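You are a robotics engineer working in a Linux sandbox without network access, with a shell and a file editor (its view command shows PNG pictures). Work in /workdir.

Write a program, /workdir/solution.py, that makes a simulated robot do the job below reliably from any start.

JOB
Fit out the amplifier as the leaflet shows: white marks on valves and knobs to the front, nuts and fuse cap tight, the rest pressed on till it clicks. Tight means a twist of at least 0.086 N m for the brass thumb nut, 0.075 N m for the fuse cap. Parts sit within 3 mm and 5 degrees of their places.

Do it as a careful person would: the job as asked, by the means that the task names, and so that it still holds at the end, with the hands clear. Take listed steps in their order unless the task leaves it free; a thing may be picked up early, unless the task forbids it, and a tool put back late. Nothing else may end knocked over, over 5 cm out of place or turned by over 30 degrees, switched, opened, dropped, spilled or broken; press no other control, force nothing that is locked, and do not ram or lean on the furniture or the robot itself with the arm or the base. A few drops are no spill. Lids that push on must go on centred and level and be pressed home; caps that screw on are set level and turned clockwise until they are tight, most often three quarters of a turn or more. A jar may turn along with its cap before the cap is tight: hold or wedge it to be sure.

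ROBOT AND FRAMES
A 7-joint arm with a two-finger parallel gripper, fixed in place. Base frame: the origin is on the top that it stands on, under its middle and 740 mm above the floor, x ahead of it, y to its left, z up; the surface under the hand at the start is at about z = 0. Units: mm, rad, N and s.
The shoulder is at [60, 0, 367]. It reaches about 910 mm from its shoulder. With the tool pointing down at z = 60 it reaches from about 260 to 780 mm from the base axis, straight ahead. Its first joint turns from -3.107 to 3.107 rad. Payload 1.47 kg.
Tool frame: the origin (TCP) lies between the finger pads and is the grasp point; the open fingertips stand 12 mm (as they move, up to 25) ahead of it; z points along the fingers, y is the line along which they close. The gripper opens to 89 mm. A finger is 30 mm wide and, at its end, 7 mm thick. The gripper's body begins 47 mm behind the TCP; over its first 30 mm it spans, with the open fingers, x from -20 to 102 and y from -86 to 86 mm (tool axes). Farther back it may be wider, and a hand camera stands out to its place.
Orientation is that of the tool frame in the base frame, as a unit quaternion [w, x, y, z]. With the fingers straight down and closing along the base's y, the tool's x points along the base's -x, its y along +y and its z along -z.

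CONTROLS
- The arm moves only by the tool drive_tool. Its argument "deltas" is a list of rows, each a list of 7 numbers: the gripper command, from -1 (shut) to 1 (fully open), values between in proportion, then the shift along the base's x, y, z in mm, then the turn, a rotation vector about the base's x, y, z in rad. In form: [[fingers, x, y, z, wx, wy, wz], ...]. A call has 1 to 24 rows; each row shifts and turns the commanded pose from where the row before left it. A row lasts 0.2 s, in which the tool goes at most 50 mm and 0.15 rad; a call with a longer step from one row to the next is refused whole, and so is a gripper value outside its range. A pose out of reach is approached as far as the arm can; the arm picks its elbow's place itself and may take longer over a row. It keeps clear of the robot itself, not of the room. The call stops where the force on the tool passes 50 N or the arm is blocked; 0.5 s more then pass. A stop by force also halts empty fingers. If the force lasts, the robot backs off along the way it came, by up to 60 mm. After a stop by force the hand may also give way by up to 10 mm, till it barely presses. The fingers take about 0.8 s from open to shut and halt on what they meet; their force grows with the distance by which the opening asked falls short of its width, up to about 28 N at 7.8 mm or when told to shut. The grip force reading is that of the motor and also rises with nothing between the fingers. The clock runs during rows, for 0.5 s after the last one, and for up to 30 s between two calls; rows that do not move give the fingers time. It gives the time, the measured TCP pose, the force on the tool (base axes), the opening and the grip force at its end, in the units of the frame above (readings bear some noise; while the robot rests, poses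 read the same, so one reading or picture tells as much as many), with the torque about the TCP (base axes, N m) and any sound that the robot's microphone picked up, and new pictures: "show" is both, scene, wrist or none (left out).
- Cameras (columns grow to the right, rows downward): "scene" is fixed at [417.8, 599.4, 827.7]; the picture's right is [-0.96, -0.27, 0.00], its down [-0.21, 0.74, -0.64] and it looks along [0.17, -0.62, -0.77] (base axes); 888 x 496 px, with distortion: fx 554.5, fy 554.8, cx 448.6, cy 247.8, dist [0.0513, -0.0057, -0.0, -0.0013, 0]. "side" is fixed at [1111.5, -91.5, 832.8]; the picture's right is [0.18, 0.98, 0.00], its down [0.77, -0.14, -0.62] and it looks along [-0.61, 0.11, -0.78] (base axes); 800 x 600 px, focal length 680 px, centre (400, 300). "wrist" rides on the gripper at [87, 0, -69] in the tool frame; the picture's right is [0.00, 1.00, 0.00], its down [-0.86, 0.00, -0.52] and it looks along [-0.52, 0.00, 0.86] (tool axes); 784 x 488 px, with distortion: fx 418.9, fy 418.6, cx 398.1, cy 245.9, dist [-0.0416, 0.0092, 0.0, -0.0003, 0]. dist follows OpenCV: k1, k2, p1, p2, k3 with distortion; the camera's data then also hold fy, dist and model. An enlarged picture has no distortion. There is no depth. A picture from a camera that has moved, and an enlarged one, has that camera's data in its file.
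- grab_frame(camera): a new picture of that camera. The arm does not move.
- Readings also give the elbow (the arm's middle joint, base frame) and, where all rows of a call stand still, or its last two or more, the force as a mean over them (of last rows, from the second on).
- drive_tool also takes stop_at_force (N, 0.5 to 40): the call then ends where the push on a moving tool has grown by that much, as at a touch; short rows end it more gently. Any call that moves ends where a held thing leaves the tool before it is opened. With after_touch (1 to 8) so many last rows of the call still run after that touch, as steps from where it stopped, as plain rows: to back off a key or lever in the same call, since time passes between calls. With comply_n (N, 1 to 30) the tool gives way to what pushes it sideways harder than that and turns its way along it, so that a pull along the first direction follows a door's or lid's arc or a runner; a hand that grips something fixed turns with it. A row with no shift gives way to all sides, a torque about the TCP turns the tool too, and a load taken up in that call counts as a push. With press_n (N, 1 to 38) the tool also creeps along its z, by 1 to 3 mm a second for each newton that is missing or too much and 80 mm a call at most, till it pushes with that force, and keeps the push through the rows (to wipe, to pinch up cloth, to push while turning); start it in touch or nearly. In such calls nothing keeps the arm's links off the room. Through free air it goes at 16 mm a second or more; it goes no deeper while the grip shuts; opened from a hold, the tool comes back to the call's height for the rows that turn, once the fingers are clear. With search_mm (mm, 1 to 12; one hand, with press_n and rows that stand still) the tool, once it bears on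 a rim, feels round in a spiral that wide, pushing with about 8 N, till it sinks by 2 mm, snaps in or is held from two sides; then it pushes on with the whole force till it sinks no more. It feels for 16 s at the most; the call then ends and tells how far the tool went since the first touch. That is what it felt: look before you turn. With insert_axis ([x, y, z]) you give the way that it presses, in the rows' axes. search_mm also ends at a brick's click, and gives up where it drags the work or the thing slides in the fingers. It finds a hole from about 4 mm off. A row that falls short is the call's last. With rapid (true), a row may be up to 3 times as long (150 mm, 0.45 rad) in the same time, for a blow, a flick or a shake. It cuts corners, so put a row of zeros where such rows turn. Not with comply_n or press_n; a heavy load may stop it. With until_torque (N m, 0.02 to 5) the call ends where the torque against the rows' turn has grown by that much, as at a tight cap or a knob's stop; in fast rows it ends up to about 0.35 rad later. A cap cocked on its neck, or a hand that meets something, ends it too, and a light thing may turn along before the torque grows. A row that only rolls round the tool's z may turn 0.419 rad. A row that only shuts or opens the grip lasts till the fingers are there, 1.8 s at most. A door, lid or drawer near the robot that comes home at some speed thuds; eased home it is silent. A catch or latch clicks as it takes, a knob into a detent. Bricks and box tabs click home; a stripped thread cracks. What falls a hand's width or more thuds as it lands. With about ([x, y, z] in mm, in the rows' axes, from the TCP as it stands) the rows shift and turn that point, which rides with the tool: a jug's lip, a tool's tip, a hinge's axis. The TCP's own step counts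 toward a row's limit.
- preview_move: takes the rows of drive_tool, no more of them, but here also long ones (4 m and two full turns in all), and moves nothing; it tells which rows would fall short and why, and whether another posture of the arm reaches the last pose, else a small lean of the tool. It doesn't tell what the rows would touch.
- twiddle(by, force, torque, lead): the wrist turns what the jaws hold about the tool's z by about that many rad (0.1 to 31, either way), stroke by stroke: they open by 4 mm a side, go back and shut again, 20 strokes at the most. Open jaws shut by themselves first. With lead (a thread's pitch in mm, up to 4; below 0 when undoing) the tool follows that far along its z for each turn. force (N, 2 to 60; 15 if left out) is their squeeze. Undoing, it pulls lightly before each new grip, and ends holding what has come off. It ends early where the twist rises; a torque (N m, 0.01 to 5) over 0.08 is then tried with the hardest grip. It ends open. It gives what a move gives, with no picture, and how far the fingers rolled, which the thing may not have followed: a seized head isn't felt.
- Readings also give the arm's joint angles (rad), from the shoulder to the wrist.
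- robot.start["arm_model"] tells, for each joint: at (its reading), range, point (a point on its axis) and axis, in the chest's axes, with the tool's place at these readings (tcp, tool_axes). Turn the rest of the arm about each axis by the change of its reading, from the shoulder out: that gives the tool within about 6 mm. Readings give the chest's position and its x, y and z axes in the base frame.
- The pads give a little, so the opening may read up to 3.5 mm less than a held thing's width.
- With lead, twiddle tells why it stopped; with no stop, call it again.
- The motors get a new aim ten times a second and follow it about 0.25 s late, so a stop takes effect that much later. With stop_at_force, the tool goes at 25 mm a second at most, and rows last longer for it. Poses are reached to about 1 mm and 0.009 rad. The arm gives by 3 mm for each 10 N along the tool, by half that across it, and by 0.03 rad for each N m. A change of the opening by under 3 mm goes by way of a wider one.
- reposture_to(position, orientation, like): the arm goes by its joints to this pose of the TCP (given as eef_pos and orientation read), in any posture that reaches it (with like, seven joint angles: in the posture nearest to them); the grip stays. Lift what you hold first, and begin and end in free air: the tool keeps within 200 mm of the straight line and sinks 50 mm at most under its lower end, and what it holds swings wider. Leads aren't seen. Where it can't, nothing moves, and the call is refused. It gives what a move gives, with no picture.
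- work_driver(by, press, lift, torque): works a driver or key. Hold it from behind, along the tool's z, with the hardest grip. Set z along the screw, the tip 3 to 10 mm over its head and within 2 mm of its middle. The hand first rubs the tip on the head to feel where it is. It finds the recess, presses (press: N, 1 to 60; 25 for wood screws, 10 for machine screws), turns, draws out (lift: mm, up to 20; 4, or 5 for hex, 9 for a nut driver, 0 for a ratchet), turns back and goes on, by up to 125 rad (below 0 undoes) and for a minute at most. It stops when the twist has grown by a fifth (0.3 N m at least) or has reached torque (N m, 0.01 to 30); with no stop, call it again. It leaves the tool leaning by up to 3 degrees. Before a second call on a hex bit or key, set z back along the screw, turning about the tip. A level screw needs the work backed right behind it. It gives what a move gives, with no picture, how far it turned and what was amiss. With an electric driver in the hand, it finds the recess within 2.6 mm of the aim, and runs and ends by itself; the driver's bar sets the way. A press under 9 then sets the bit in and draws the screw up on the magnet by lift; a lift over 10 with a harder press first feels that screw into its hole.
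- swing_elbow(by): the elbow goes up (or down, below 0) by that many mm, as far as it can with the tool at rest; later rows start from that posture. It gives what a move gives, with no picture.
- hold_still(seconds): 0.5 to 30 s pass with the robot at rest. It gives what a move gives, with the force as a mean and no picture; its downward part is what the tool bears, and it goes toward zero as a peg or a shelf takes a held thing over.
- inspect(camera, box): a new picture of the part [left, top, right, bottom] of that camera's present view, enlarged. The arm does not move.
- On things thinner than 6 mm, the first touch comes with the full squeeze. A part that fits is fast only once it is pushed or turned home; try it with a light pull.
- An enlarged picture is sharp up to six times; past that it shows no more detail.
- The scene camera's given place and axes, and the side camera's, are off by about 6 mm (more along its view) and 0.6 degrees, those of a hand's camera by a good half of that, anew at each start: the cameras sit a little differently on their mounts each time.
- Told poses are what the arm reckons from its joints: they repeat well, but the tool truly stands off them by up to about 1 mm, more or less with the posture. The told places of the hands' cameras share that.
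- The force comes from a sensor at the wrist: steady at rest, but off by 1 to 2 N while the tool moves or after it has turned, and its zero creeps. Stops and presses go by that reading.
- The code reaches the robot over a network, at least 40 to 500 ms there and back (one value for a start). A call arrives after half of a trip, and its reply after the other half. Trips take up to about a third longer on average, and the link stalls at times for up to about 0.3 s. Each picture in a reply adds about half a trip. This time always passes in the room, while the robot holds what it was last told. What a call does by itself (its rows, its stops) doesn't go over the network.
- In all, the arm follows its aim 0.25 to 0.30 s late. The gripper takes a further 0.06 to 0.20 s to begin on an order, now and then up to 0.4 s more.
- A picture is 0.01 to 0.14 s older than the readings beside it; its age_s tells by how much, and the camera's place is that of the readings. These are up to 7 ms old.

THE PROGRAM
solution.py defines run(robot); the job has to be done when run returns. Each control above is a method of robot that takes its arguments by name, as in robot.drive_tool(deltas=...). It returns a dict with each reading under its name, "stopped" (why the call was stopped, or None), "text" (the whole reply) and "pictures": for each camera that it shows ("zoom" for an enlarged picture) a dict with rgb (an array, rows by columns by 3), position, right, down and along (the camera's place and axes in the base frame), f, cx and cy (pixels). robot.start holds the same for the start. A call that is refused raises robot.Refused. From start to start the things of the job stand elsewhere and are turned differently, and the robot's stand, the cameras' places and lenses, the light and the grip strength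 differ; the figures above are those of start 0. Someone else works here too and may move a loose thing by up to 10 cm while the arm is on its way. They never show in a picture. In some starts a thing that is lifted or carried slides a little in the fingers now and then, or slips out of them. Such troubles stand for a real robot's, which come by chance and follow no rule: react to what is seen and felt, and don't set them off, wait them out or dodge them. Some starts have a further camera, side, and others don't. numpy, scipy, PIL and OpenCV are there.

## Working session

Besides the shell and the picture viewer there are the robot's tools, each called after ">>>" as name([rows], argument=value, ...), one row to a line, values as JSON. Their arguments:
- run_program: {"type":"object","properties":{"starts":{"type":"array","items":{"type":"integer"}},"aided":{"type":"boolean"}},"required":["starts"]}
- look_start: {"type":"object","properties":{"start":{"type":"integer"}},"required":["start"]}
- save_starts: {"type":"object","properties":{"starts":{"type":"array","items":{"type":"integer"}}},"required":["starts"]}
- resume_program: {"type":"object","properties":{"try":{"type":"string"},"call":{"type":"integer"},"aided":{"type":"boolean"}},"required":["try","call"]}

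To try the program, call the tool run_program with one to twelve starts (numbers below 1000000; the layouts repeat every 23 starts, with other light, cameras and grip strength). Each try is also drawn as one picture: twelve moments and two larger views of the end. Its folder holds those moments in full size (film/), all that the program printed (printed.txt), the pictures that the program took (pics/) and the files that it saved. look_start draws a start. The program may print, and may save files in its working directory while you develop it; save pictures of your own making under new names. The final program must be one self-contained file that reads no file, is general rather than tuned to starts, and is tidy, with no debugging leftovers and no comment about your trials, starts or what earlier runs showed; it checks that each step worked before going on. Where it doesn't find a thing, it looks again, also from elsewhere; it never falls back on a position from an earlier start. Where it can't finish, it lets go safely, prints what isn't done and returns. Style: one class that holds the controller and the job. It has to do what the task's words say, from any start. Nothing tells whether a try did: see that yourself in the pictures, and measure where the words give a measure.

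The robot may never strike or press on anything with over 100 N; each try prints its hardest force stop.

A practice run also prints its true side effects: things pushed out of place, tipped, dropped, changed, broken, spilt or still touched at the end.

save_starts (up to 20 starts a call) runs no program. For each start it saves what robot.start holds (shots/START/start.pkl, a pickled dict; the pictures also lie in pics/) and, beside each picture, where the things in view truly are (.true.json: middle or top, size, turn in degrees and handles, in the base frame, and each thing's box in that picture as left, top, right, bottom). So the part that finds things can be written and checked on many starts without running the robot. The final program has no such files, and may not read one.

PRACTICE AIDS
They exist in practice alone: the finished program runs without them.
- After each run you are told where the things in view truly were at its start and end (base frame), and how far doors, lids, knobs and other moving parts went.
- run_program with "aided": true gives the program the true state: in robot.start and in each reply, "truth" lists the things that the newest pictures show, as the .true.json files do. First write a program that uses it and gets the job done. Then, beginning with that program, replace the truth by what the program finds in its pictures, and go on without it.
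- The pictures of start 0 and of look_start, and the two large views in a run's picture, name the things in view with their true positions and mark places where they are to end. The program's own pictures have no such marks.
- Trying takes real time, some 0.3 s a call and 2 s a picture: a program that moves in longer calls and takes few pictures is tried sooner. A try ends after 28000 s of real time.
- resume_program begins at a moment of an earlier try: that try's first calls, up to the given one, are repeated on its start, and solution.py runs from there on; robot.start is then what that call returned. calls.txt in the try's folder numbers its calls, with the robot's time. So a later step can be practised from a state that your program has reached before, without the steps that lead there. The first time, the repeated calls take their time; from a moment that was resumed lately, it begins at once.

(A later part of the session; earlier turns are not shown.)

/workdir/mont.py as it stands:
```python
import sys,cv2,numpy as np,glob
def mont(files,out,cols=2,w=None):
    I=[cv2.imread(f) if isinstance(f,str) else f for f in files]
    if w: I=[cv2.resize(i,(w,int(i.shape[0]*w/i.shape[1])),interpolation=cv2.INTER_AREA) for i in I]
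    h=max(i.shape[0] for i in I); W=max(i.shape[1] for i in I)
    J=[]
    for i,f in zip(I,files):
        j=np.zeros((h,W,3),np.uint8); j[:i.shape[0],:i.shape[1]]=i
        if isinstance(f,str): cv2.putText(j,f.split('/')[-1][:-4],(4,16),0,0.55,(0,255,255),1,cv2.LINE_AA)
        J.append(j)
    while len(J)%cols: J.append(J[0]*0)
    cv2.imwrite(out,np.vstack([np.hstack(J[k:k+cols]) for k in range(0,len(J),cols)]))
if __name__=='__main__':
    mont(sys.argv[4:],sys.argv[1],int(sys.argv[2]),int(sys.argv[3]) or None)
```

View /workdir/view/a.png

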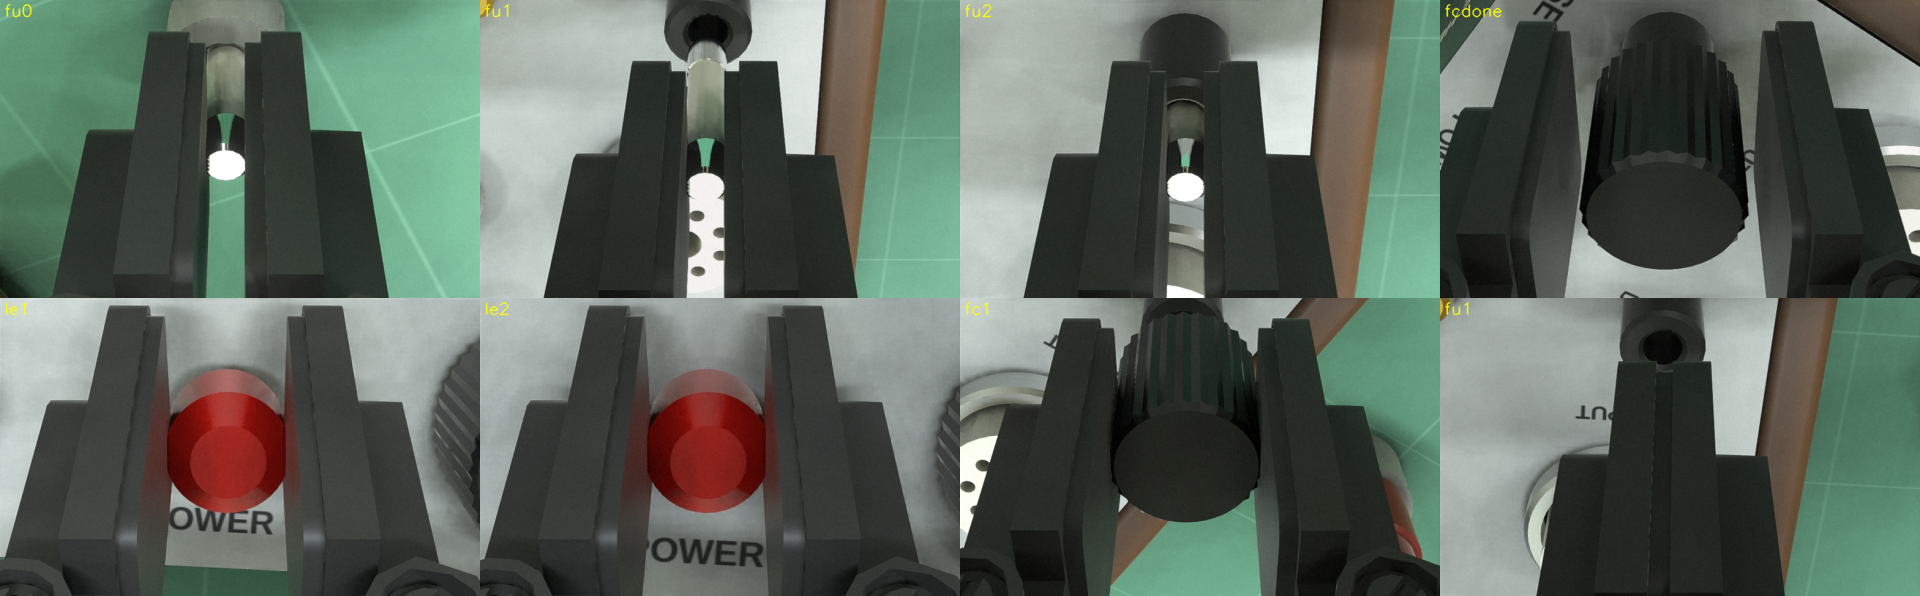

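```bash
cd /workdir && ls && wc -l main.py rig.py data.py && cat main.py
```

```text
__pycache__
data.py
dev.py
exp.py
main.py
mont.py
pics
rig.py
runs
shots
solution.py
src
start0
t1.py
t10.py
t2.py
t3.py
t4.py
t5.py
t6.py
t7.py
t8.py
t9.py
view
vis.py
  532 main.py
   27 rig.py
   28 data.py
  587 total
"""Fits out the valve amplifier in the order of its leaflet.

Lengths are in mm, angles in rad, forces in N. The chassis frame has its origin on the top
plate in the middle of the socket row, x to the right as seen from the front, y to the back.
A part's frame has its origin under its axis, on the surface that it stands on, z up.
"""
from functools import lru_cache
from itertools import product
from types import SimpleNamespace as Record

import cv2
import numpy as np
from scipy.optimize import least_squares
from scipy.spatial.transform import Rotation as Rot

UP = np.array([0.0, 0.0, 1.0])
SHOULDER = np.array([60.0, 0.0, 367.0])
ELBOW_UP = [0.0, -0.1, 0.0, 2.0, 0.0, 1.2, 0.0]
WRIST_RANGE = 2.75
FULL_OPENING = 88.8
PLUMB_LEAN = 0.543

MAT_THICKNESS = 12.0
PLATE_HEIGHT = 50.0
SOCKET_TOP = 15.0
SOCKET_X = (-90.0, -31.0, 31.0, 90.0)
PIN_HOLES = [(8.73 * np.cos(a), 8.73 * np.sin(a)) for a in np.radians(np.arange(22.5, 360, 45))]


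# Obstacles on and round the chassis: x, y, half length, half width, corner radius, top.
FIXTURES = ([(0, 0, 2000, 2000, 0, -PLATE_HEIGHT), (0, 8, 123, 86, 5, 0), (0, 62, 26, 18, 5, 44),
             (-96, -54, 0, 0, 8, 18), (-52, -54, 0, 0, 5, 7)]
            + [(x, 0, 0, 0, 15, SOCKET_TOP) for x in SOCKET_X]
            + [(x, 62, 0, 0, 19, 10) for x in (-90, 90)]
            + [(x, 62, 0, 0, 3, 56) for x in (-22, 22)]
            + [(x, -54, 0, 0, 3, 14) for x in (0, 70)]
            + [(-22, 370 + 20 * i, 220, 197, 5, 40 * i - 20) for i in range(7)])


def shape_of(rims=(), walls=(), holes=(), lines=(), **more):
    return Record(rims=rims, walls=walls, holes=holes, lines=lines, **more)


def kind_of(name, seats, radius, height, width, tips, entry, rest=0.0, half=(0, 0), cup=None,
            marked=False, **more):
    return shape_of(name=name, seats=seats, radius=radius, height=height, width=width, tips=tips,
                    entry=entry, rest=rest, half=half, cup=cup, marked=marked, **more)


SOCKET = shape_of(holes=[(x, y, 0, 1.5) for x, y in PIN_HOLES] + [(0, 0, 0, 4.2)])
COVER = kind_of("transformer cover", [(0, 62)], 4, 47, 70, 25, 56, half=(31, 23))
NUT = kind_of("brass thumb nut", [(-22, 62), (22, 62)], 9, 14, 17.5, 5, 56, rest=47)
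CAPACITOR = kind_of("capacitor", [(-90, 62), (90, 62)], 15, 48, 30, 22, 10)
SMALL_VALVE = kind_of("small valve", [(-31, 0), (31, 0)], 16, 82, 28.5, 38, 14, cup=(18, 15), marked=True)
LARGE_VALVE = kind_of("large valve", [(-90, 0), (90, 0)], 17, 104, 32.5, 47, 14, cup=(18, 15), marked=True)
GUARD = kind_of("valve guard", [(-90, 0), (90, 0)], 22.5, 76, 45, 58, 104)
FUSE = kind_of("fuse", [(-96, -54)], 3, 32, 6, 23, 18, cup=(10, 12))
FUSE_CAP = kind_of("fuse cap", [(-96, -54)], 11, 24, 22, 10, 18, rest=12)
LENS = kind_of("lamp lens", [(-52, -54)], 8.5, 15, 17, 3, 7)
LARGE_KNOB = kind_of("large knob", [(0, -54)], 18, 20, 36, 5, 14, rest=3, marked=True)
SMALL_KNOB = kind_of("small knob", [(70, -54)], 11, 18, 22, 5, 14, rest=3, marked=True)
LEAFLET = (COVER, NUT, CAPACITOR, SMALL_VALVE, LARGE_VALVE, GUARD, FUSE, FUSE_CAP, LENS,
           LARGE_KNOB, SMALL_KNOB)


def wrap(angle):
    return (angle + np.pi) % (2 * np.pi) - np.pi


def unit(vectors):
    return vectors / np.linalg.norm(vectors, axis=-1, keepdims=True)


def level(angles):
    """Level unit vectors at these compass angles."""
    return np.stack([np.cos(angles), np.sin(angles), np.zeros_like(angles)], axis=-1)


def spin(angle):
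    return Rot.from_rotvec(angle * UP)


def downward(yaw, lean=0.0):
    """Fingers down with the camera's side towards yaw, then leant towards that side."""
    return spin(yaw) * Rot.from_rotvec([np.pi, 0, 0]) * Rot.from_rotvec([0, lean, 0])


def heading(turn):
    """The yaw of a tool orientation made by downward()."""
    closing = turn.apply([0, 1, 0])
    return np.arctan2(closing[0], -closing[1])


def bearing(point):
    return np.arctan2(point[1] - SHOULDER[1], point[0] - SHOULDER[0])


def wrist_angle(point, turn):
    return wrap(heading(turn) - bearing(point))


def spare_reach(point, turn):
    """How much farther the arm could stretch at this pose."""
    axis = turn.apply(UP)
    arm = SHOULDER - (point - 247 * axis)
    along = arm @ axis
    return 649 - np.hypot(along, np.linalg.norm(arm - along * axis) - 76)


def fingertip(opening):
    """How far the fingertips stand ahead of the TCP."""
    return np.sqrt(55 ** 2 - (opening / 2 - 9) ** 2) - 30


@lru_cache(maxsize=None)
def hand_points(opening):
    """Points on the hand and its camera, in the tool frame."""
    tip, side = fingertip(opening), opening / 2
    boxes = [((-26, 26), (0, 52), (-43, -43)), ((-32, 32), (0, 52), (-85, -85)),
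             ((-38, 38), (0, 52), (-125, -125)), ((-45, 45), (0, 52), (-170, -170)),
             ((-58, -33), (0, 15), (-88, -77)), ((72, 110), (0, 16), (-90, -58)),
             ((30, 72), (0, 12), (-80, -80)),
             ((-16, 16), (side, side + 7), (tip - 40, tip)),
             ((-9, 9), (side + 14, side + 14), (tip - 40, tip - 9)),
             ((-15, 15), (side + 19, side + 19), (tip - 50, tip - 38)),
             ((-8, 8), (side + 19, side + 36), (tip - 60, tip - 50)),
             ((-8, 8), (side + 36, side + 53), (tip - 75, tip - 60))]
    half = np.array([point for box in boxes for point in product(
        *(np.linspace(low, high, int(np.ceil((high - low) / 11)) + 1) for low, high in box))])
    return np.vstack([half, half * [1, -1, 1]])


def project(view, points):
    local = (points - view.position) @ view.axes.T
    return (local[..., :2] / np.maximum(local[..., 2:], 1) * view.f + view.centre).astype("f4")


def on_plane(view, pixels, height):
    """The points at this height that these pixels show."""
    rays = (pixels - view.centre) / view.f @ view.axes[:2] + view.axes[2]
    return view.position + rays * ((height - view.position[2]) / rays[..., 2:])


def sample(image, pixels):
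    """The image's values at a table of pixels, NaN outside of it."""
    return cv2.remap(image, np.ascontiguousarray(pixels), None, cv2.INTER_LINEAR,
                     borderValue=(np.nan,) * 4)


def outline(shape, eye, origin, turn):
    """Points on the edges of a shape that show from eye, and the edges' directions."""
    local = turn.inv().apply(eye - origin)
    facing, distance = np.arctan2(local[1], local[0]), np.hypot(local[0], local[1])
    points, directions = [], []

    def add_arc(centre, radius, first, last):
        count = int(np.clip((last - first) * radius / 1.5, 4, 32))
        angles = facing + first + (np.arange(count) + 0.5) / count * (last - first)
        points.append(centre + radius * level(angles))
        directions.append(level(angles + np.pi / 2))

    def add_line(start, end):
        count = int(np.clip(np.linalg.norm(end - start) / 2, 2, 12))
        points.append(start + np.outer((np.arange(count) + 0.5) / count, end - start))
        directions.append(np.tile(unit(end - start), (count, 1)))

    for height, radius, side in shape.rims:
        flank = np.arccos(min(1.0, radius / max(distance, 1e-3)))
        first, last = {"all": (-np.pi, np.pi), "near": (-flank, flank),
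                       "far": (flank, 2 * np.pi - flank)}[side]
        if last - first > 0.5:
            add_arc(height * UP, radius, first, last)
    for x, y, height, radius in shape.holes:
        add_arc(np.array([x, y, height]), radius, -np.pi, np.pi)
    for low, high, radius in shape.walls:
        if distance > radius + 0.15 * local[2]:
            for sign in (-1, 1):
                foot = radius * level(facing + sign * np.arccos(radius / distance))
                add_line(foot + low * UP, foot + high * UP)
    for start, end in shape.lines:
        add_line(np.array(start, float), np.array(end, float))
    return origin + turn.apply(np.vstack(points)), turn.apply(np.vstack(directions))


def edge_offsets(view, points, directions, reach):
    """How far the picture's edges lie from these points, and along which normals."""
    rays = points - view.position
    normals = unit(np.cross(rays, directions))
    pixel = np.linalg.norm(rays[0]) / view.f
    count = int(max(4, 2 * reach / pixel))
    steps = np.arange(-count, count + 1) * pixel / 2
    strip = sample(view.light, project(view, points[:, None] + steps[:, None] * normals[:, None]))
    slope = np.nan_to_num(np.linalg.norm(np.gradient(strip, axis=1), axis=2))
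    contrast = slope / np.nan_to_num(strip.mean(axis=2) + 0.003, nan=1) ** 0.7
    rising = np.diff(slope, axis=1) > 0
    peaks = contrast[:, 1:-1] * (rising[:, :-1] & ~rising[:, 1:])
    best = (np.sqrt(peaks) * (1.5 - np.abs(steps[1:-1]) / steps[-1])).argmax(axis=1)
    rows = np.arange(len(points))
    before, at, after = (slope[rows, best + i] for i in range(3))
    offsets = steps[best + 1] + pixel / 4 * (before - after) / (before - 2 * at + after - 1e-9)
    strength = peaks[rows, best]
    return offsets, normals, strength ** 2 / (strength ** 2 + 0.012 ** 2)


def fit_pose(shape, views, origin, turn, spread, axes=np.eye(3), reaches=(1.6, 1.0, 0.6, 0.4)):
    """Moves a shape's outline onto the pictures' edges.

    spread is how far it may shift along and turn about each of axes. Returns the origin,
    the turn and the share of the outline that lies on edges.
    """
    moved = np.zeros(6)
    stiffness = np.diag(1 / np.maximum(spread, 1e-6) ** 2)
    for reach in reaches:
        slopes, offsets, weights = [], [], []
        for view in views:
            points, directions = outline(shape, view.position, origin, turn)
            offset, normals, weight = edge_offsets(view, points, directions, reach)
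            slopes.append(np.c_[normals @ axes.T, np.cross(points - origin, normals) @ axes.T])
            offsets.append(np.where(weight > 0, offset, 0))
            weights.append(weight)
        slopes, offsets, weights = np.vstack(slopes), np.hstack(offsets), np.hstack(weights)
        step = np.zeros(6)
        for _ in range(6):
            misses = offsets - slopes @ step
            weighted = slopes.T * weights / (1 + (3 * misses / reach) ** 2) ** 2 / 0.3 ** 2
            step = np.linalg.solve(weighted @ slopes + stiffness,
                                   weighted @ offsets - stiffness @ moved)
        moved += step
        origin, turn = origin + step[:3] @ axes, Rot.from_rotvec(step[3:] @ axes) * turn
    return origin, turn, np.mean(weights * (np.abs(misses) < reach * 0.6))


def socket_matches(view, centre, yaw, half, pitch, turns=(0.0,)):
    """How well a valve socket matches at each point of a level patch, and those points."""
    def patch(half):
        steps = np.arange(-int(half / pitch), int(half / pitch) + 1) * pitch
        return np.dstack([*np.meshgrid(steps, steps), np.zeros((len(steps),) * 2)])

    points, face = centre + patch(half) @ spin(yaw).as_matrix().T, patch(13)
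    grey = np.nan_to_num(sample(view.smooth, project(view, points))).mean(axis=2)
    matches = []
    for turn in turns:
        gap = np.min([np.linalg.norm(face - spin(turn).apply([x, y, z]), axis=2) - radius
                      for x, y, z, radius in SOCKET.holes], axis=0)
        template = np.clip(gap / pitch + 0.5, 0, 1).astype("f4")
        matches.append(cv2.matchTemplate(grey, template, cv2.TM_CCOEFF_NORMED))
    border = len(face) // 2
    return np.max(matches, axis=0), points[border:-border, border:-border]


def is_green(rgb):
    red, green, blue = np.moveaxis(rgb.astype("f4"), -1, 0)
    return (green > 1.25 * red + 4) & (green > 1.03 * blue) & (blue > 0.85 * red)


class Fitter:
    """The robot's controller and the job."""

    def __init__(self, robot):
        self.robot = robot
        self.reading = robot.start
        self.aim = self.pose()
        self.opening = FULL_OPENING
        self.sounds = []
        self.camera_error = np.zeros(6)
        self.mount = None
        self.origin, self.frame = None, None
        self.loose, self.fitted, self.cups = [], [], []

    # Moving

    def pose(self):
        w, x, y, z = self.reading["orientation"]
        return np.array(self.reading["eef_pos"], float), Rot.from_quat([x, y, z, w])

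    def note(self, reading):
        self.reading = reading
        for line in reading["text"].splitlines():
            if line.startswith("heard"):
                self.sounds.append(line)

    def drive(self, steps, **options):
        """Runs steps of a shift and a turn each; False if they were stopped."""
        grip = float(np.clip(2 * self.opening / FULL_OPENING - 1, -1, 1))
        rows = [[grip, *map(float, step)] for step in steps]
        for first in range(0, len(rows), 24):
            self.note(self.robot.drive_tool(deltas=rows[first:first + 24], show="none", **options))
            if self.reading["stopped"]:
                return False
        return True

    @staticmethod
    def path(start, goal, stride):
        """Poses from start to goal that turn the wrist the way that it can go."""
        yaw = (wrap(bearing(goal[0]) - bearing(start[0]))
               + wrist_angle(*goal) - wrist_angle(*start))
        rest = (spin(-yaw) * goal[1] * start[1].inv()).as_rotvec()
        count = int(np.ceil(max(np.linalg.norm(goal[0] - start[0]) / stride,
                                (abs(yaw) + np.linalg.norm(rest)) / 0.145, 1)))
        return [(start[0] + share * (goal[0] - start[0]),
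                 spin(share * yaw) * Rot.from_rotvec(share * rest) * start[1])
                for share in np.linspace(0, 1, count + 1)]

    def move(self, point, turn=None, stride=45.0, settle=0, **options):
        """Goes to a pose through free air; False if the tool did not get there."""
        goal = np.array(point, float), self.aim[1] if turn is None else turn
        poses = self.path(self.aim, goal, stride)
        steps = [[*(b[0] - a[0]), *(b[1] * a[1].inv()).as_rotvec()]
                 for a, b in zip(poses, poses[1:])]
        free = self.drive(steps + [np.zeros(6)] * settle, **options)
        self.aim = self.pose()
        if not free or np.linalg.norm(self.aim[0] - goal[0]) > 2.5:
            return False
        self.aim = (self.aim[0] + goal[0]) / 2, Rot.concatenate([self.aim[1], goal[1]]).mean()
        return True

    def travel(self, point, turn, height):
        """Goes to a pose by way of this height at the least."""
        here = self.aim[0]
        if here[2] < height - 3:
            self.move([here[0], here[1], height])
        if point[2] < height - 3:
            self.move([point[0], point[1], height], turn)
        return self.move(point, turn, settle=1)

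    def raise_elbow(self, point, turn):
        x, y, z, w = turn.as_quat()
        like = np.array(ELBOW_UP) + [bearing(point), 0, 0, 0, 0, 0, -wrist_angle(point, turn)]
        self.note(self.robot.reposture_to(position=list(map(float, point)), like=like.tolist(),
                                          orientation=[float(w), float(x), float(y), float(z)]))
        self.aim = self.pose()

    # Looking

    def view_of(self, picture):
        """A picture with its camera, put right by what is known of the camera's mount."""
        left, _, right = np.linalg.svd([picture["right"], picture["down"], picture["along"]])
        view = Record(rgb=picture["rgb"], f=picture["f"], told=(picture["position"], left @ right),
                      centre=np.array([picture["cx"], picture["cy"]]))
        view.light = cv2.GaussianBlur((view.rgb.astype("f4") / 255) ** 2.2, (0, 0), 1.0)
        view.smooth = 255 * view.light ** (1 / 2.2)
        return self.remount(view, self.camera_error)

    @staticmethod
    def remount(view, error):
        position, axes = view.told
        view.position = position + error[:3] @ axes
        view.axes = Rot.from_rotvec(error[3:]).as_matrix() @ axes
        return view

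    def read_mount(self):
        """Notes where the wrist camera sits on the tool, and its lens."""
        view = self.view_of(self.robot.grab_frame(camera="wrist")["pictures"]["wrist"])
        point, turn = self.pose()
        self.mount = Record(position=turn.inv().apply(view.position - point), f=view.f,
                            axes=turn.inv().apply(view.axes), centre=view.centre,
                            size=np.array(view.rgb.shape[1::-1]))

    def vantage(self, target, yaw, lean, distance):
        """The tool's pose that has target in the middle of the wrist picture."""
        turn = downward(yaw, lean)
        return target - turn.apply(self.mount.position + distance * self.mount.axes[2]), turn

    def look(self, points):
        """An enlarged wrist picture of the region round these points."""
        point, turn = self.pose()
        pixels = project(self.mount, turn.inv().apply(np.array(points) - point))
        low, high = pixels.min(axis=0) - 8, pixels.max(axis=0) + 8
        half = min(0.5, max(*((high - low) / self.mount.size / 2), 1 / 12)) * self.mount.size
        middle = np.clip((low + high) / 2, half, self.mount.size - half)
        box = [int(round(edge)) for edge in (*(middle - half), *(middle + half))]
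        return self.view_of(self.robot.inspect(camera="wrist", box=box)["pictures"]["zoom"])

    # The chassis

    def on_chassis(self, *points):
        return self.origin + self.frame.apply(np.squeeze(points))

    def front(self):
        return self.frame.as_rotvec()[2] - np.pi / 2

    def likely_spots(self):
        """Where the fixed cameras show something large on a green mat, then the bench at large."""
        for name, picture in self.robot.start["pictures"].items():
            green = is_green(cv2.blur(picture["rgb"], (3, 3))).astype(np.uint8)
            count, labels, stats, _ = cv2.connectedComponentsWithStats(green)
            if name == "wrist" or count < 2:
                continue
            areas = stats[1:, cv2.CC_STAT_AREA]
            mat = np.isin(labels, 1 + np.flatnonzero(areas > areas.max() / 6)).astype(np.uint8)
            hull = cv2.fillConvexPoly(0 * mat, cv2.convexHull(cv2.findNonZero(mat)), 1)
            middle = cv2.minMaxLoc(cv2.distanceTransform(hull & ~mat, cv2.DIST_L2, 5))[3]
            yield on_plane(self.view_of(picture), np.array(middle), PLATE_HEIGHT)
        for radius, angle in product((450, 650), (0, -0.5, 0.5, -1.0, 1.0)):
            yield radius * level(np.float64(angle))

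    def spot_sockets(self, view, spot):
        """Sets the chassis frame from the row of four sockets, if the picture shows it."""
        match, points = socket_matches(view, spot, 0.0, 220, 0.5, np.radians([0, 11, 22, 34]))
        peaks = points[(match > 0.6) & (match == cv2.dilate(match, np.ones((41, 41))))]
        for left, right in product(peaks, peaks):
            length = np.linalg.norm(right - left)
            if abs(length / np.ptp(SOCKET_X) - 1) > 0.1:
                continue
            middle, frame = (left + right) / 2, spin(np.arctan2(*(right - left)[1::-1]))
            row = middle + np.outer(SOCKET_X, right - left) / np.ptp(SOCKET_X)
            ahead, behind = (np.mean(sample(view.smooth, project(view, middle + frame.apply(
                list(product((-12, 0, 12), (y - 5, y + 5), [0]))))[None])) for y in (-45, 62))
            if behind < ahead and np.linalg.norm(row[:, None] - peaks, axis=2).min(axis=1).max() < 4:
                self.origin, self.frame = middle - SOCKET_TOP * UP, frame
                return True
        return False

    def find_chassis(self):
        point, _ = self.pose()
        self.move([point[0], point[1], max(point[2], 380)])
        for spot in self.likely_spots():
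            spot[2] = MAT_THICKNESS + PLATE_HEIGHT + SOCKET_TOP
            yaw = bearing(spot)
            point, turn = self.vantage(spot - 60 * level(yaw), yaw, PLUMB_LEAN, 400)
            try:
                self.raise_elbow(point, turn)
            except self.robot.Refused:
                self.move(point, turn)
            if self.spot_sockets(self.look(spot + 150 * level(np.arange(8) * np.pi / 4)), spot):
                return
        raise RuntimeError("the amplifier was not found")

    def sight_sockets(self, view):
        """(view, place in the row, pixel) for each socket that the picture shows."""
        for x in SOCKET_X:
            match, points = socket_matches(view, self.on_chassis([x, 0, SOCKET_TOP]),
                                           self.front(), 27, 0.25)
            if match.max() > 0.72:
                peak = np.maximum(match - 0.9 * match.max(), 0)
                yield view, x, project(view, np.tensordot(peak, points, 2) / peak.sum())

    def adjust(self, sightings):
        """Solves for the chassis frame and the camera's mount; returns the misfit left."""
        def misses(values):
            row = spin(values[9]) * self.frame
            gaps = [on_plane(self.remount(view, values[:6]), pixel, values[8] + SOCKET_TOP)
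                    - values[6:9] - row.apply([x, 0, 0]) for view, x, pixel in sightings]
            return np.r_[np.array(gaps)[:, :2].ravel(), values[:3] * 0.05, values[3:6] * 30]

        fit = least_squares(misses, np.r_[self.camera_error, self.origin, 0], x_scale="jac",
                            loss="soft_l1", f_scale=0.3)
        self.camera_error, self.origin = fit.x[:6], fit.x[6:9]
        self.frame = spin(fit.x[9]) * self.frame
        return np.sqrt(np.mean(fit.fun[:-6] ** 2))

    def calibrate(self):
        """Looks at the sockets from several sides."""
        sightings = []
        row = [[x, y, SOCKET_TOP] for x in (-108, 108) for y in (-18, 18)]
        stations = [(0, -2.4, 0.1), (0, -1.6, 0.45), (-60, -0.8, 0.1), (-105, 0, 0),
                    (0, 0, 0.5), (105, 0, 0), (0, 0, -0.1), (-30, 1.3, 0.2)]
        for x, yaw, lean in stations:
            pose = self.vantage(self.on_chassis([x, 0, SOCKET_TOP]), self.front() + yaw, lean,
                                205 + 40 * lean)
            if abs(wrist_angle(*pose)) < WRIST_RANGE and spare_reach(*pose) > 10:
                self.travel(*pose, pose[0][2])
                sightings += self.sight_sockets(self.look(self.on_chassis(*row)))
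        if len(sightings) < 10 or self.adjust(sightings) > 0.8:
            raise RuntimeError("the amplifier could not be measured")

    # Planning

    def obstacles(self, without=None):
        """Rows of x, y, half length, half width, corner radius, top and yaw, in the base frame."""
        yaw = self.frame.as_rotvec()[2]
        rows = [(*self.on_chassis([x, y, 0])[:2], *size, self.origin[2] + top, yaw)
                for x, y, *size, top in FIXTURES]
        rows += [(*origin[:2], 0, 0, radius, origin[2] + top, 0)
                 for origin, (radius, top) in self.cups]
        rows += [(*part.origin[:2], *part.kind.half, part.kind.radius,
                  part.origin[2] + part.kind.height, part.turn.as_rotvec()[2])
                 for part in self.loose + self.fitted if part is not without]
        return np.array(rows)

    @staticmethod
    def gaps(points, obstacles):
        """How far each point is beside, and how far above, each obstacle."""
        x, y, length, width, radius, top, yaw = obstacles.T
        dx, dy, cos, sin = points[:, :1] - x, points[:, 1:2] - y, np.cos(yaw), np.sin(yaw)
        beside = np.hypot(np.maximum(np.abs(dx * cos + dy * sin) - length, 0),
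                          np.maximum(np.abs(dy * cos - dx * sin) - width, 0)) - radius
        return beside, points[:, 2:] - top

    def clearance(self, pose, hand, obstacles):
        """The room round the hand; heights are known better, so they count threefold."""
        beside, above = self.gaps(pose[0] + pose[1].apply(hand), obstacles)
        return np.maximum(beside, 3 * above).min()

    def hindrance(self, pose, hand, obstacles, height):
        """What speaks against working at this pose and rising from it to height."""
        reach = min(spare_reach(*pose), spare_reach(np.r_[pose[0][:2], height], pose[1]))
        if reach < 5 or abs(wrist_angle(*pose)) > WRIST_RANGE:
            return np.inf
        room = self.clearance(pose, hand, obstacles)
        return (1000 * (room < 3) + 4 * max(0, 12 - room) + 0.1 * max(0, 30 - room)
                + 0.3 * max(0, 25 - reach))

    @staticmethod
    def grasp_pose(part, yaw, lean, width):
        """The tool's pose with the part's axis between the pads."""
        turn = downward(yaw, lean)
        across = np.clip(-20 * np.sin(lean), -9, 9)
        height = max(part.kind.tips, 2.5 + (16 - abs(across)) * abs(np.sin(lean)))
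        return part.origin + height * UP - turn.apply([across, 0, fingertip(width)]), turn

    def grasps(self, part):
        """Ways to take the part, the best first."""
        kind, obstacles = part.kind, self.obstacles(without=part)
        facing = part.turn.as_rotvec()[2] - np.pi / 2
        if kind is COVER:
            sides = [(facing + i * np.pi / 2, 54 if i % 2 else 70, 5 * (i % 2)) for i in range(4)]
        elif kind.marked:
            span = 0.9 if kind.cup else np.pi
            sides = [(facing + turn, kind.width, 8 * abs(turn))
                     for turn in np.arange(-span, span + 0.01, 0.15)]
        else:
            sides = [(self.front() + turn, kind.width, abs(turn))
                     for turn in np.radians(np.arange(-180, 180, 10))]
        ways = []
        for (yaw, width, cost), lean in product(sides, np.radians([0, 7, 14, 20, 28, 36, 45])):
            pose = self.grasp_pose(part, yaw, lean, width)
            opening = min(FULL_OPENING, max(width, 2 * kind.radius) + 12)
            cost += 60 * lean + self.hindrance(pose, hand_points(opening), obstacles, 200)
            if np.isfinite(cost):
                ways.append(Record(pose=pose, width=width, opening=opening, cost=cost, lean=lean))
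        return sorted(ways, key=lambda way: way.cost)
```

```bash
cd /workdir && cat rig.py && cat data.py && cat solution.py && ls runs && ls runs/014_start1
```

```text
from main import *
import pickle,time,os
np.set_printoptions(precision=2,suppress=True,linewidth=200)
NAMES={'transformer cover':COVER,'long fuse':FUSE,'brass thumb nut':NUT,'blue can capacitor':CAPACITOR,'small valve':SMALL_VALVE,'large valve':LARGE_VALVE,'valve guard':GUARD,'fuse cap':FUSE_CAP,'red lamp lens':LENS,'large volume knob':LARGE_KNOB,'small input knob':SMALL_KNOB}
SHORT=dict(zip([k.name for k in LEAFLET],'cov nut cap sv lv gu fu fc le lk sk'.split()))
def true_part(t):
    k=NAMES[t['name']]
    return Record(kind=k,origin=np.array([*t['centre'][:2],12.]),turn=spin(wrap(np.radians(t['yaw']))))
class Spy:
    def __init__(s,robot): s.robot=robot; s.start=robot.start; s.Refused=robot.Refused; s.n=0; s.last=robot.start
    def __getattr__(s,name):
        def call(**kw):
            s.n+=1; s.last=getattr(s.robot,name)(**kw); return s.last
        return call
class Rig(Fitter):
    def __init__(s,robot):
        super().__init__(Spy(robot)); s.count=0; s.tag='x'
    def look(s,points):
        v=super().look(points); r=s.robot.last; s.count+=1
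        pic=dict(r['pictures']['zoom']); pic['rgb']=cv2.imencode('.png',pic['rgb'][:,:,::-1])[1]
        pic.update(p=s.reading['eef_pos'],q=s.reading['orientation'],opening=s.reading['opening'],joints=s.reading['joint angles'],truth=r.get('truth'),time=r.get('time'),error=s.camera_error,origin=s.origin,frame=s.frame,mount=s.mount)
        pickle.dump(pic,open(f'{s.count:03d}_{s.tag}.pkl','wb')); return v
    def loc(s,p): return s.frame.inv().apply(np.array(p)-s.origin)
def load(n):
    c=pickle.load(open(n,'rb'))
    if c['rgb'].ndim<3: c['rgb']=cv2.imdecode(c['rgb'],1)[:,:,::-1].copy()
    return c
from rig import *
from mont import mont
import glob,json
class R0: start=pickle.load(open('shots/0/start.pkl','rb')); Refused=Exception
NOM=dict(cov=[(-200,90,3)],nut=[(-285,95,0),(-340,95,0)],cap=[(200,95,0),(275,95,0)],sv=[(-190,5,35),(190,5,-50)],lv=[(-262,5,-21),(262,5,30)],gu=[(-345,0,0),(345,0,0)],fu=[(-190,-100,0)],fc=[(-255,-100,0)],le=[(-320,-100,0)],lk=[(200,-100,40)],sk=[(275,-100,-25)])
KIND={v:k for k in LEAFLET for n,v in SHORT.items() if n==k.name}
def calibrated(run,pat='*_cal.pkl',fix=True):
    f=Fitter(R0); S=[]
    for n in sorted(glob.glob(f'runs/{run}/{pat}')):
        c=load(n); f.origin=np.array([500.4,-15.2,61.]); f.frame=spin(np.radians(135)); f.mount=c.get('mount'); S+=f.sight_sockets(f.view_of(c))
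    def misses(v):
        return np.r_[np.array([on_plane(f.remount(w,v[:6]),p,v[8]+SOCKET_TOP)-v[6:9]-f.frame.apply([x,0,0]) for w,x,p in S])[:,:2].ravel(),v[:3]*.05,v[3:6]*30]
    r=least_squares(misses,np.r_[np.zeros(6),f.origin],x_scale="jac",loss="soft_l1",f_scale=.2); print("res",np.sort(abs(r.fun))[-4:]); f.camera_error=r.x[:6]; f.origin=r.x[6:]
    return f
def nominal(f,k,i):
    x,y,a=NOM[k][i]; return Record(kind=KIND[k],origin=f.on_chassis([x,y-7,-49]),turn=spin(np.radians(135+a)))
def overlay(v,shape,origin,turn,im=None,col=(0,0,255),r=20):
    im=v.rgb[:,:,::-1].copy() if im is None else im
    for u in project(v,outline(shape,v.position,origin,turn)[0]): cv2.circle(im,(int(u[0]*16),int(u[1]*16)),r,col,-1,cv2.LINE_AA,4)
    return im
def crop(v,im,part,size=480,m=8):
    k=part.kind; rr=k.radius+k.half[0]+m; u=project(v,np.array([part.origin+rr*level(a)+z*UP for a in np.arange(8)*np.pi/4 for z in(0,k.height)]))
    c=(u.min(0)+u.max(0))/2; h=(u.max(0)-u.min(0)).max()/2; s=size/2/h
    return lambda P:(project(v,P)-c)*s+size/2, cv2.warpAffine(im,np.array([[s,0,size/2-s*c[0]],[0,s,size/2-s*c[1]]]),(size,size),flags=cv2.INTER_CUBIC)
def shown(v,part,shape=None,size=480):
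    pr,im=crop(v,v.rgb[:,:,::-1].copy(),part,size)
    for u in pr(outline(shape or part.kind,v.position,part.origin,part.turn)[0]): cv2.circle(im,(int(u[0]*16),int(u[1]*16)),18,(0,255,255),-1,cv2.LINE_AA,4)
    return im
import sys; sys.path.insert(0,'/workdir')
from rig import *
def run(robot):
    t0=time.time(); f=Rig(robot); T=robot.start['truth']; T=T['things'] if isinstance(T,dict) else T
    known={}
    def watch():
        T=f.robot.last.get('truth') or []
        T=T['things'] if isinstance(T,dict) else T
        for t in T:
            if t['name'] not in NAMES: continue
            p=true_part(t); same=[q for q in f.loose if q.kind is p.kind]
            q=min(same,key=lambda q:np.linalg.norm(q.origin-p.origin))
            if np.linalg.norm(q.origin-p.origin)>2.5:
                print('MOVED',f.robot.last.get('time'),f.tag,t,'from',q.origin,'hand',f.aim[0]); q.origin=p.origin; q.turn=p.turn
    import json
    f.loose=[true_part(t) for t in json.load(open('/workdir/shots/0/pics/000_scene.true.json'))['things']]
    print(len(T),'things at start')
    f.read_mount(); print(f.mount); f.tag='find'; f.find_chassis(); print(f.origin,np.degrees(f.front()),f.reading['joint angles'])
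    adj=f.adjust
    def adjust(S):
        r=adj(S); print('BA',len(S),r,f.camera_error[:3],np.degrees(f.camera_error[3:]),f.origin,np.degrees(f.front())); return r
    f.adjust=adjust; f.tag='cal'; f.calibrate(); print('t',f.reading['time'],time.time()-t0)
    for x in (340,170,-170,-340):
        f.tag=f'survey{x}'; pose=f.vantage(f.on_chassis([x,75,-50]),f.front(),PLUMB_LEAN,400); ok=f.travel(*pose,pose[0][2]); print(x,ok,spare_reach(*pose),f.reading['joint angles'],wrist_angle(*pose))
        f.look(f.on_chassis(*[[np.sign(x)*a,b,-50] for a in(110,420) for b in(-160,140)])); watch()
    for k in LEAFLET:
        for part in [p for p in f.loose if p.kind is k]:
            for attempt in range(2):
                W=f.grasps(part)
                if not W: print('no grasp'); break
                w=W[0]; p,R=w.pose; f.opening=w.opening; o=part.origin.copy()
                hi=p+UP*(135-12-k.tips); hi[2]=max(hi[2],part.origin[2]+k.height+45)
                f.tag=SHORT[k.name]+'_wide'; ok=f.travel(hi,R,hi[2]+(0 if np.linalg.norm(f.aim[0]-hi)<250 else 20))
                print(k.name,f.loc(part.origin),'yaw',round(np.degrees(heading(R))),'lean',round(np.degrees(w.lean)),'cost',round(w.cost,1),ok,f.reading['joint angles'],round(wrist_angle(p,R),2),f.reading['time'])
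                f.look(part.origin+100*level(np.arange(8)*np.pi/4)); watch()
                if np.linalg.norm(o-part.origin)>2: continue
                f.move(p+UP*(k.height+12-k.tips),R,settle=1); f.tag=SHORT[k.name]+'_hover'
                rr=max(k.radius+k.half[0]*1.3,10)+10
                f.look([part.origin+rr*level(a)+z*UP for a in np.arange(8)*np.pi/4 for z in(0,k.height)]); watch()
                if np.linalg.norm(o-part.origin)>2: continue
                break
    f.move([*f.aim[0][:2],250]); print('done',f.reading['time'],time.time()-t0,f.sounds)
003_start18
004_start13
005_start0
006_start13
007_start0
008_start0
009_start0
010_start0
011_start0
012_start0
013_start0
014_start1
014_start2
014_start3
014_start5
014_start6
014_start8
001_find.pkl
002_cal.pkl
003_cal.pkl
004_cal.pkl
005_cal.pkl
006_cal.pkl
007_cal.pkl
008_cal.pkl
009_survey340.pkl
010_survey170.pkl
011_survey-170.pkl
012_survey-340.pkl
013_cov_wide.pkl
014_cov_hover.pkl
015_nut_wide.pkl
016_nut_hover.pkl
017_nut_wide.pkl
018_nut_hover.pkl
019_cap_wide.pkl
020_cap_hover.pkl
021_cap_wide.pkl
022_cap_hover.pkl
023_sv_wide.pkl
024_sv_hover.pkl
025_sv_wide.pkl
026_sv_hover.pkl
027_lv_wide.pkl
028_lv_hover.pkl
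029_lv_wide.pkl
030_lv_hover.pkl
031_gu_wide.pkl
032_gu_hover.pkl
033_gu_wide.pkl
034_gu_hover.pkl
035_fu_wide.pkl
036_fu_hover.pkl
037_fc_wide.pkl
038_fc_hover.pkl
039_le_wide.pkl
040_le_hover.pkl
041_lk_wide.pkl
042_lk_hover.pkl
043_sk_wide.pkl
044_sk_hover.pkl
calls.txt
film
film.png
pics
printed.txt
solution.py
```

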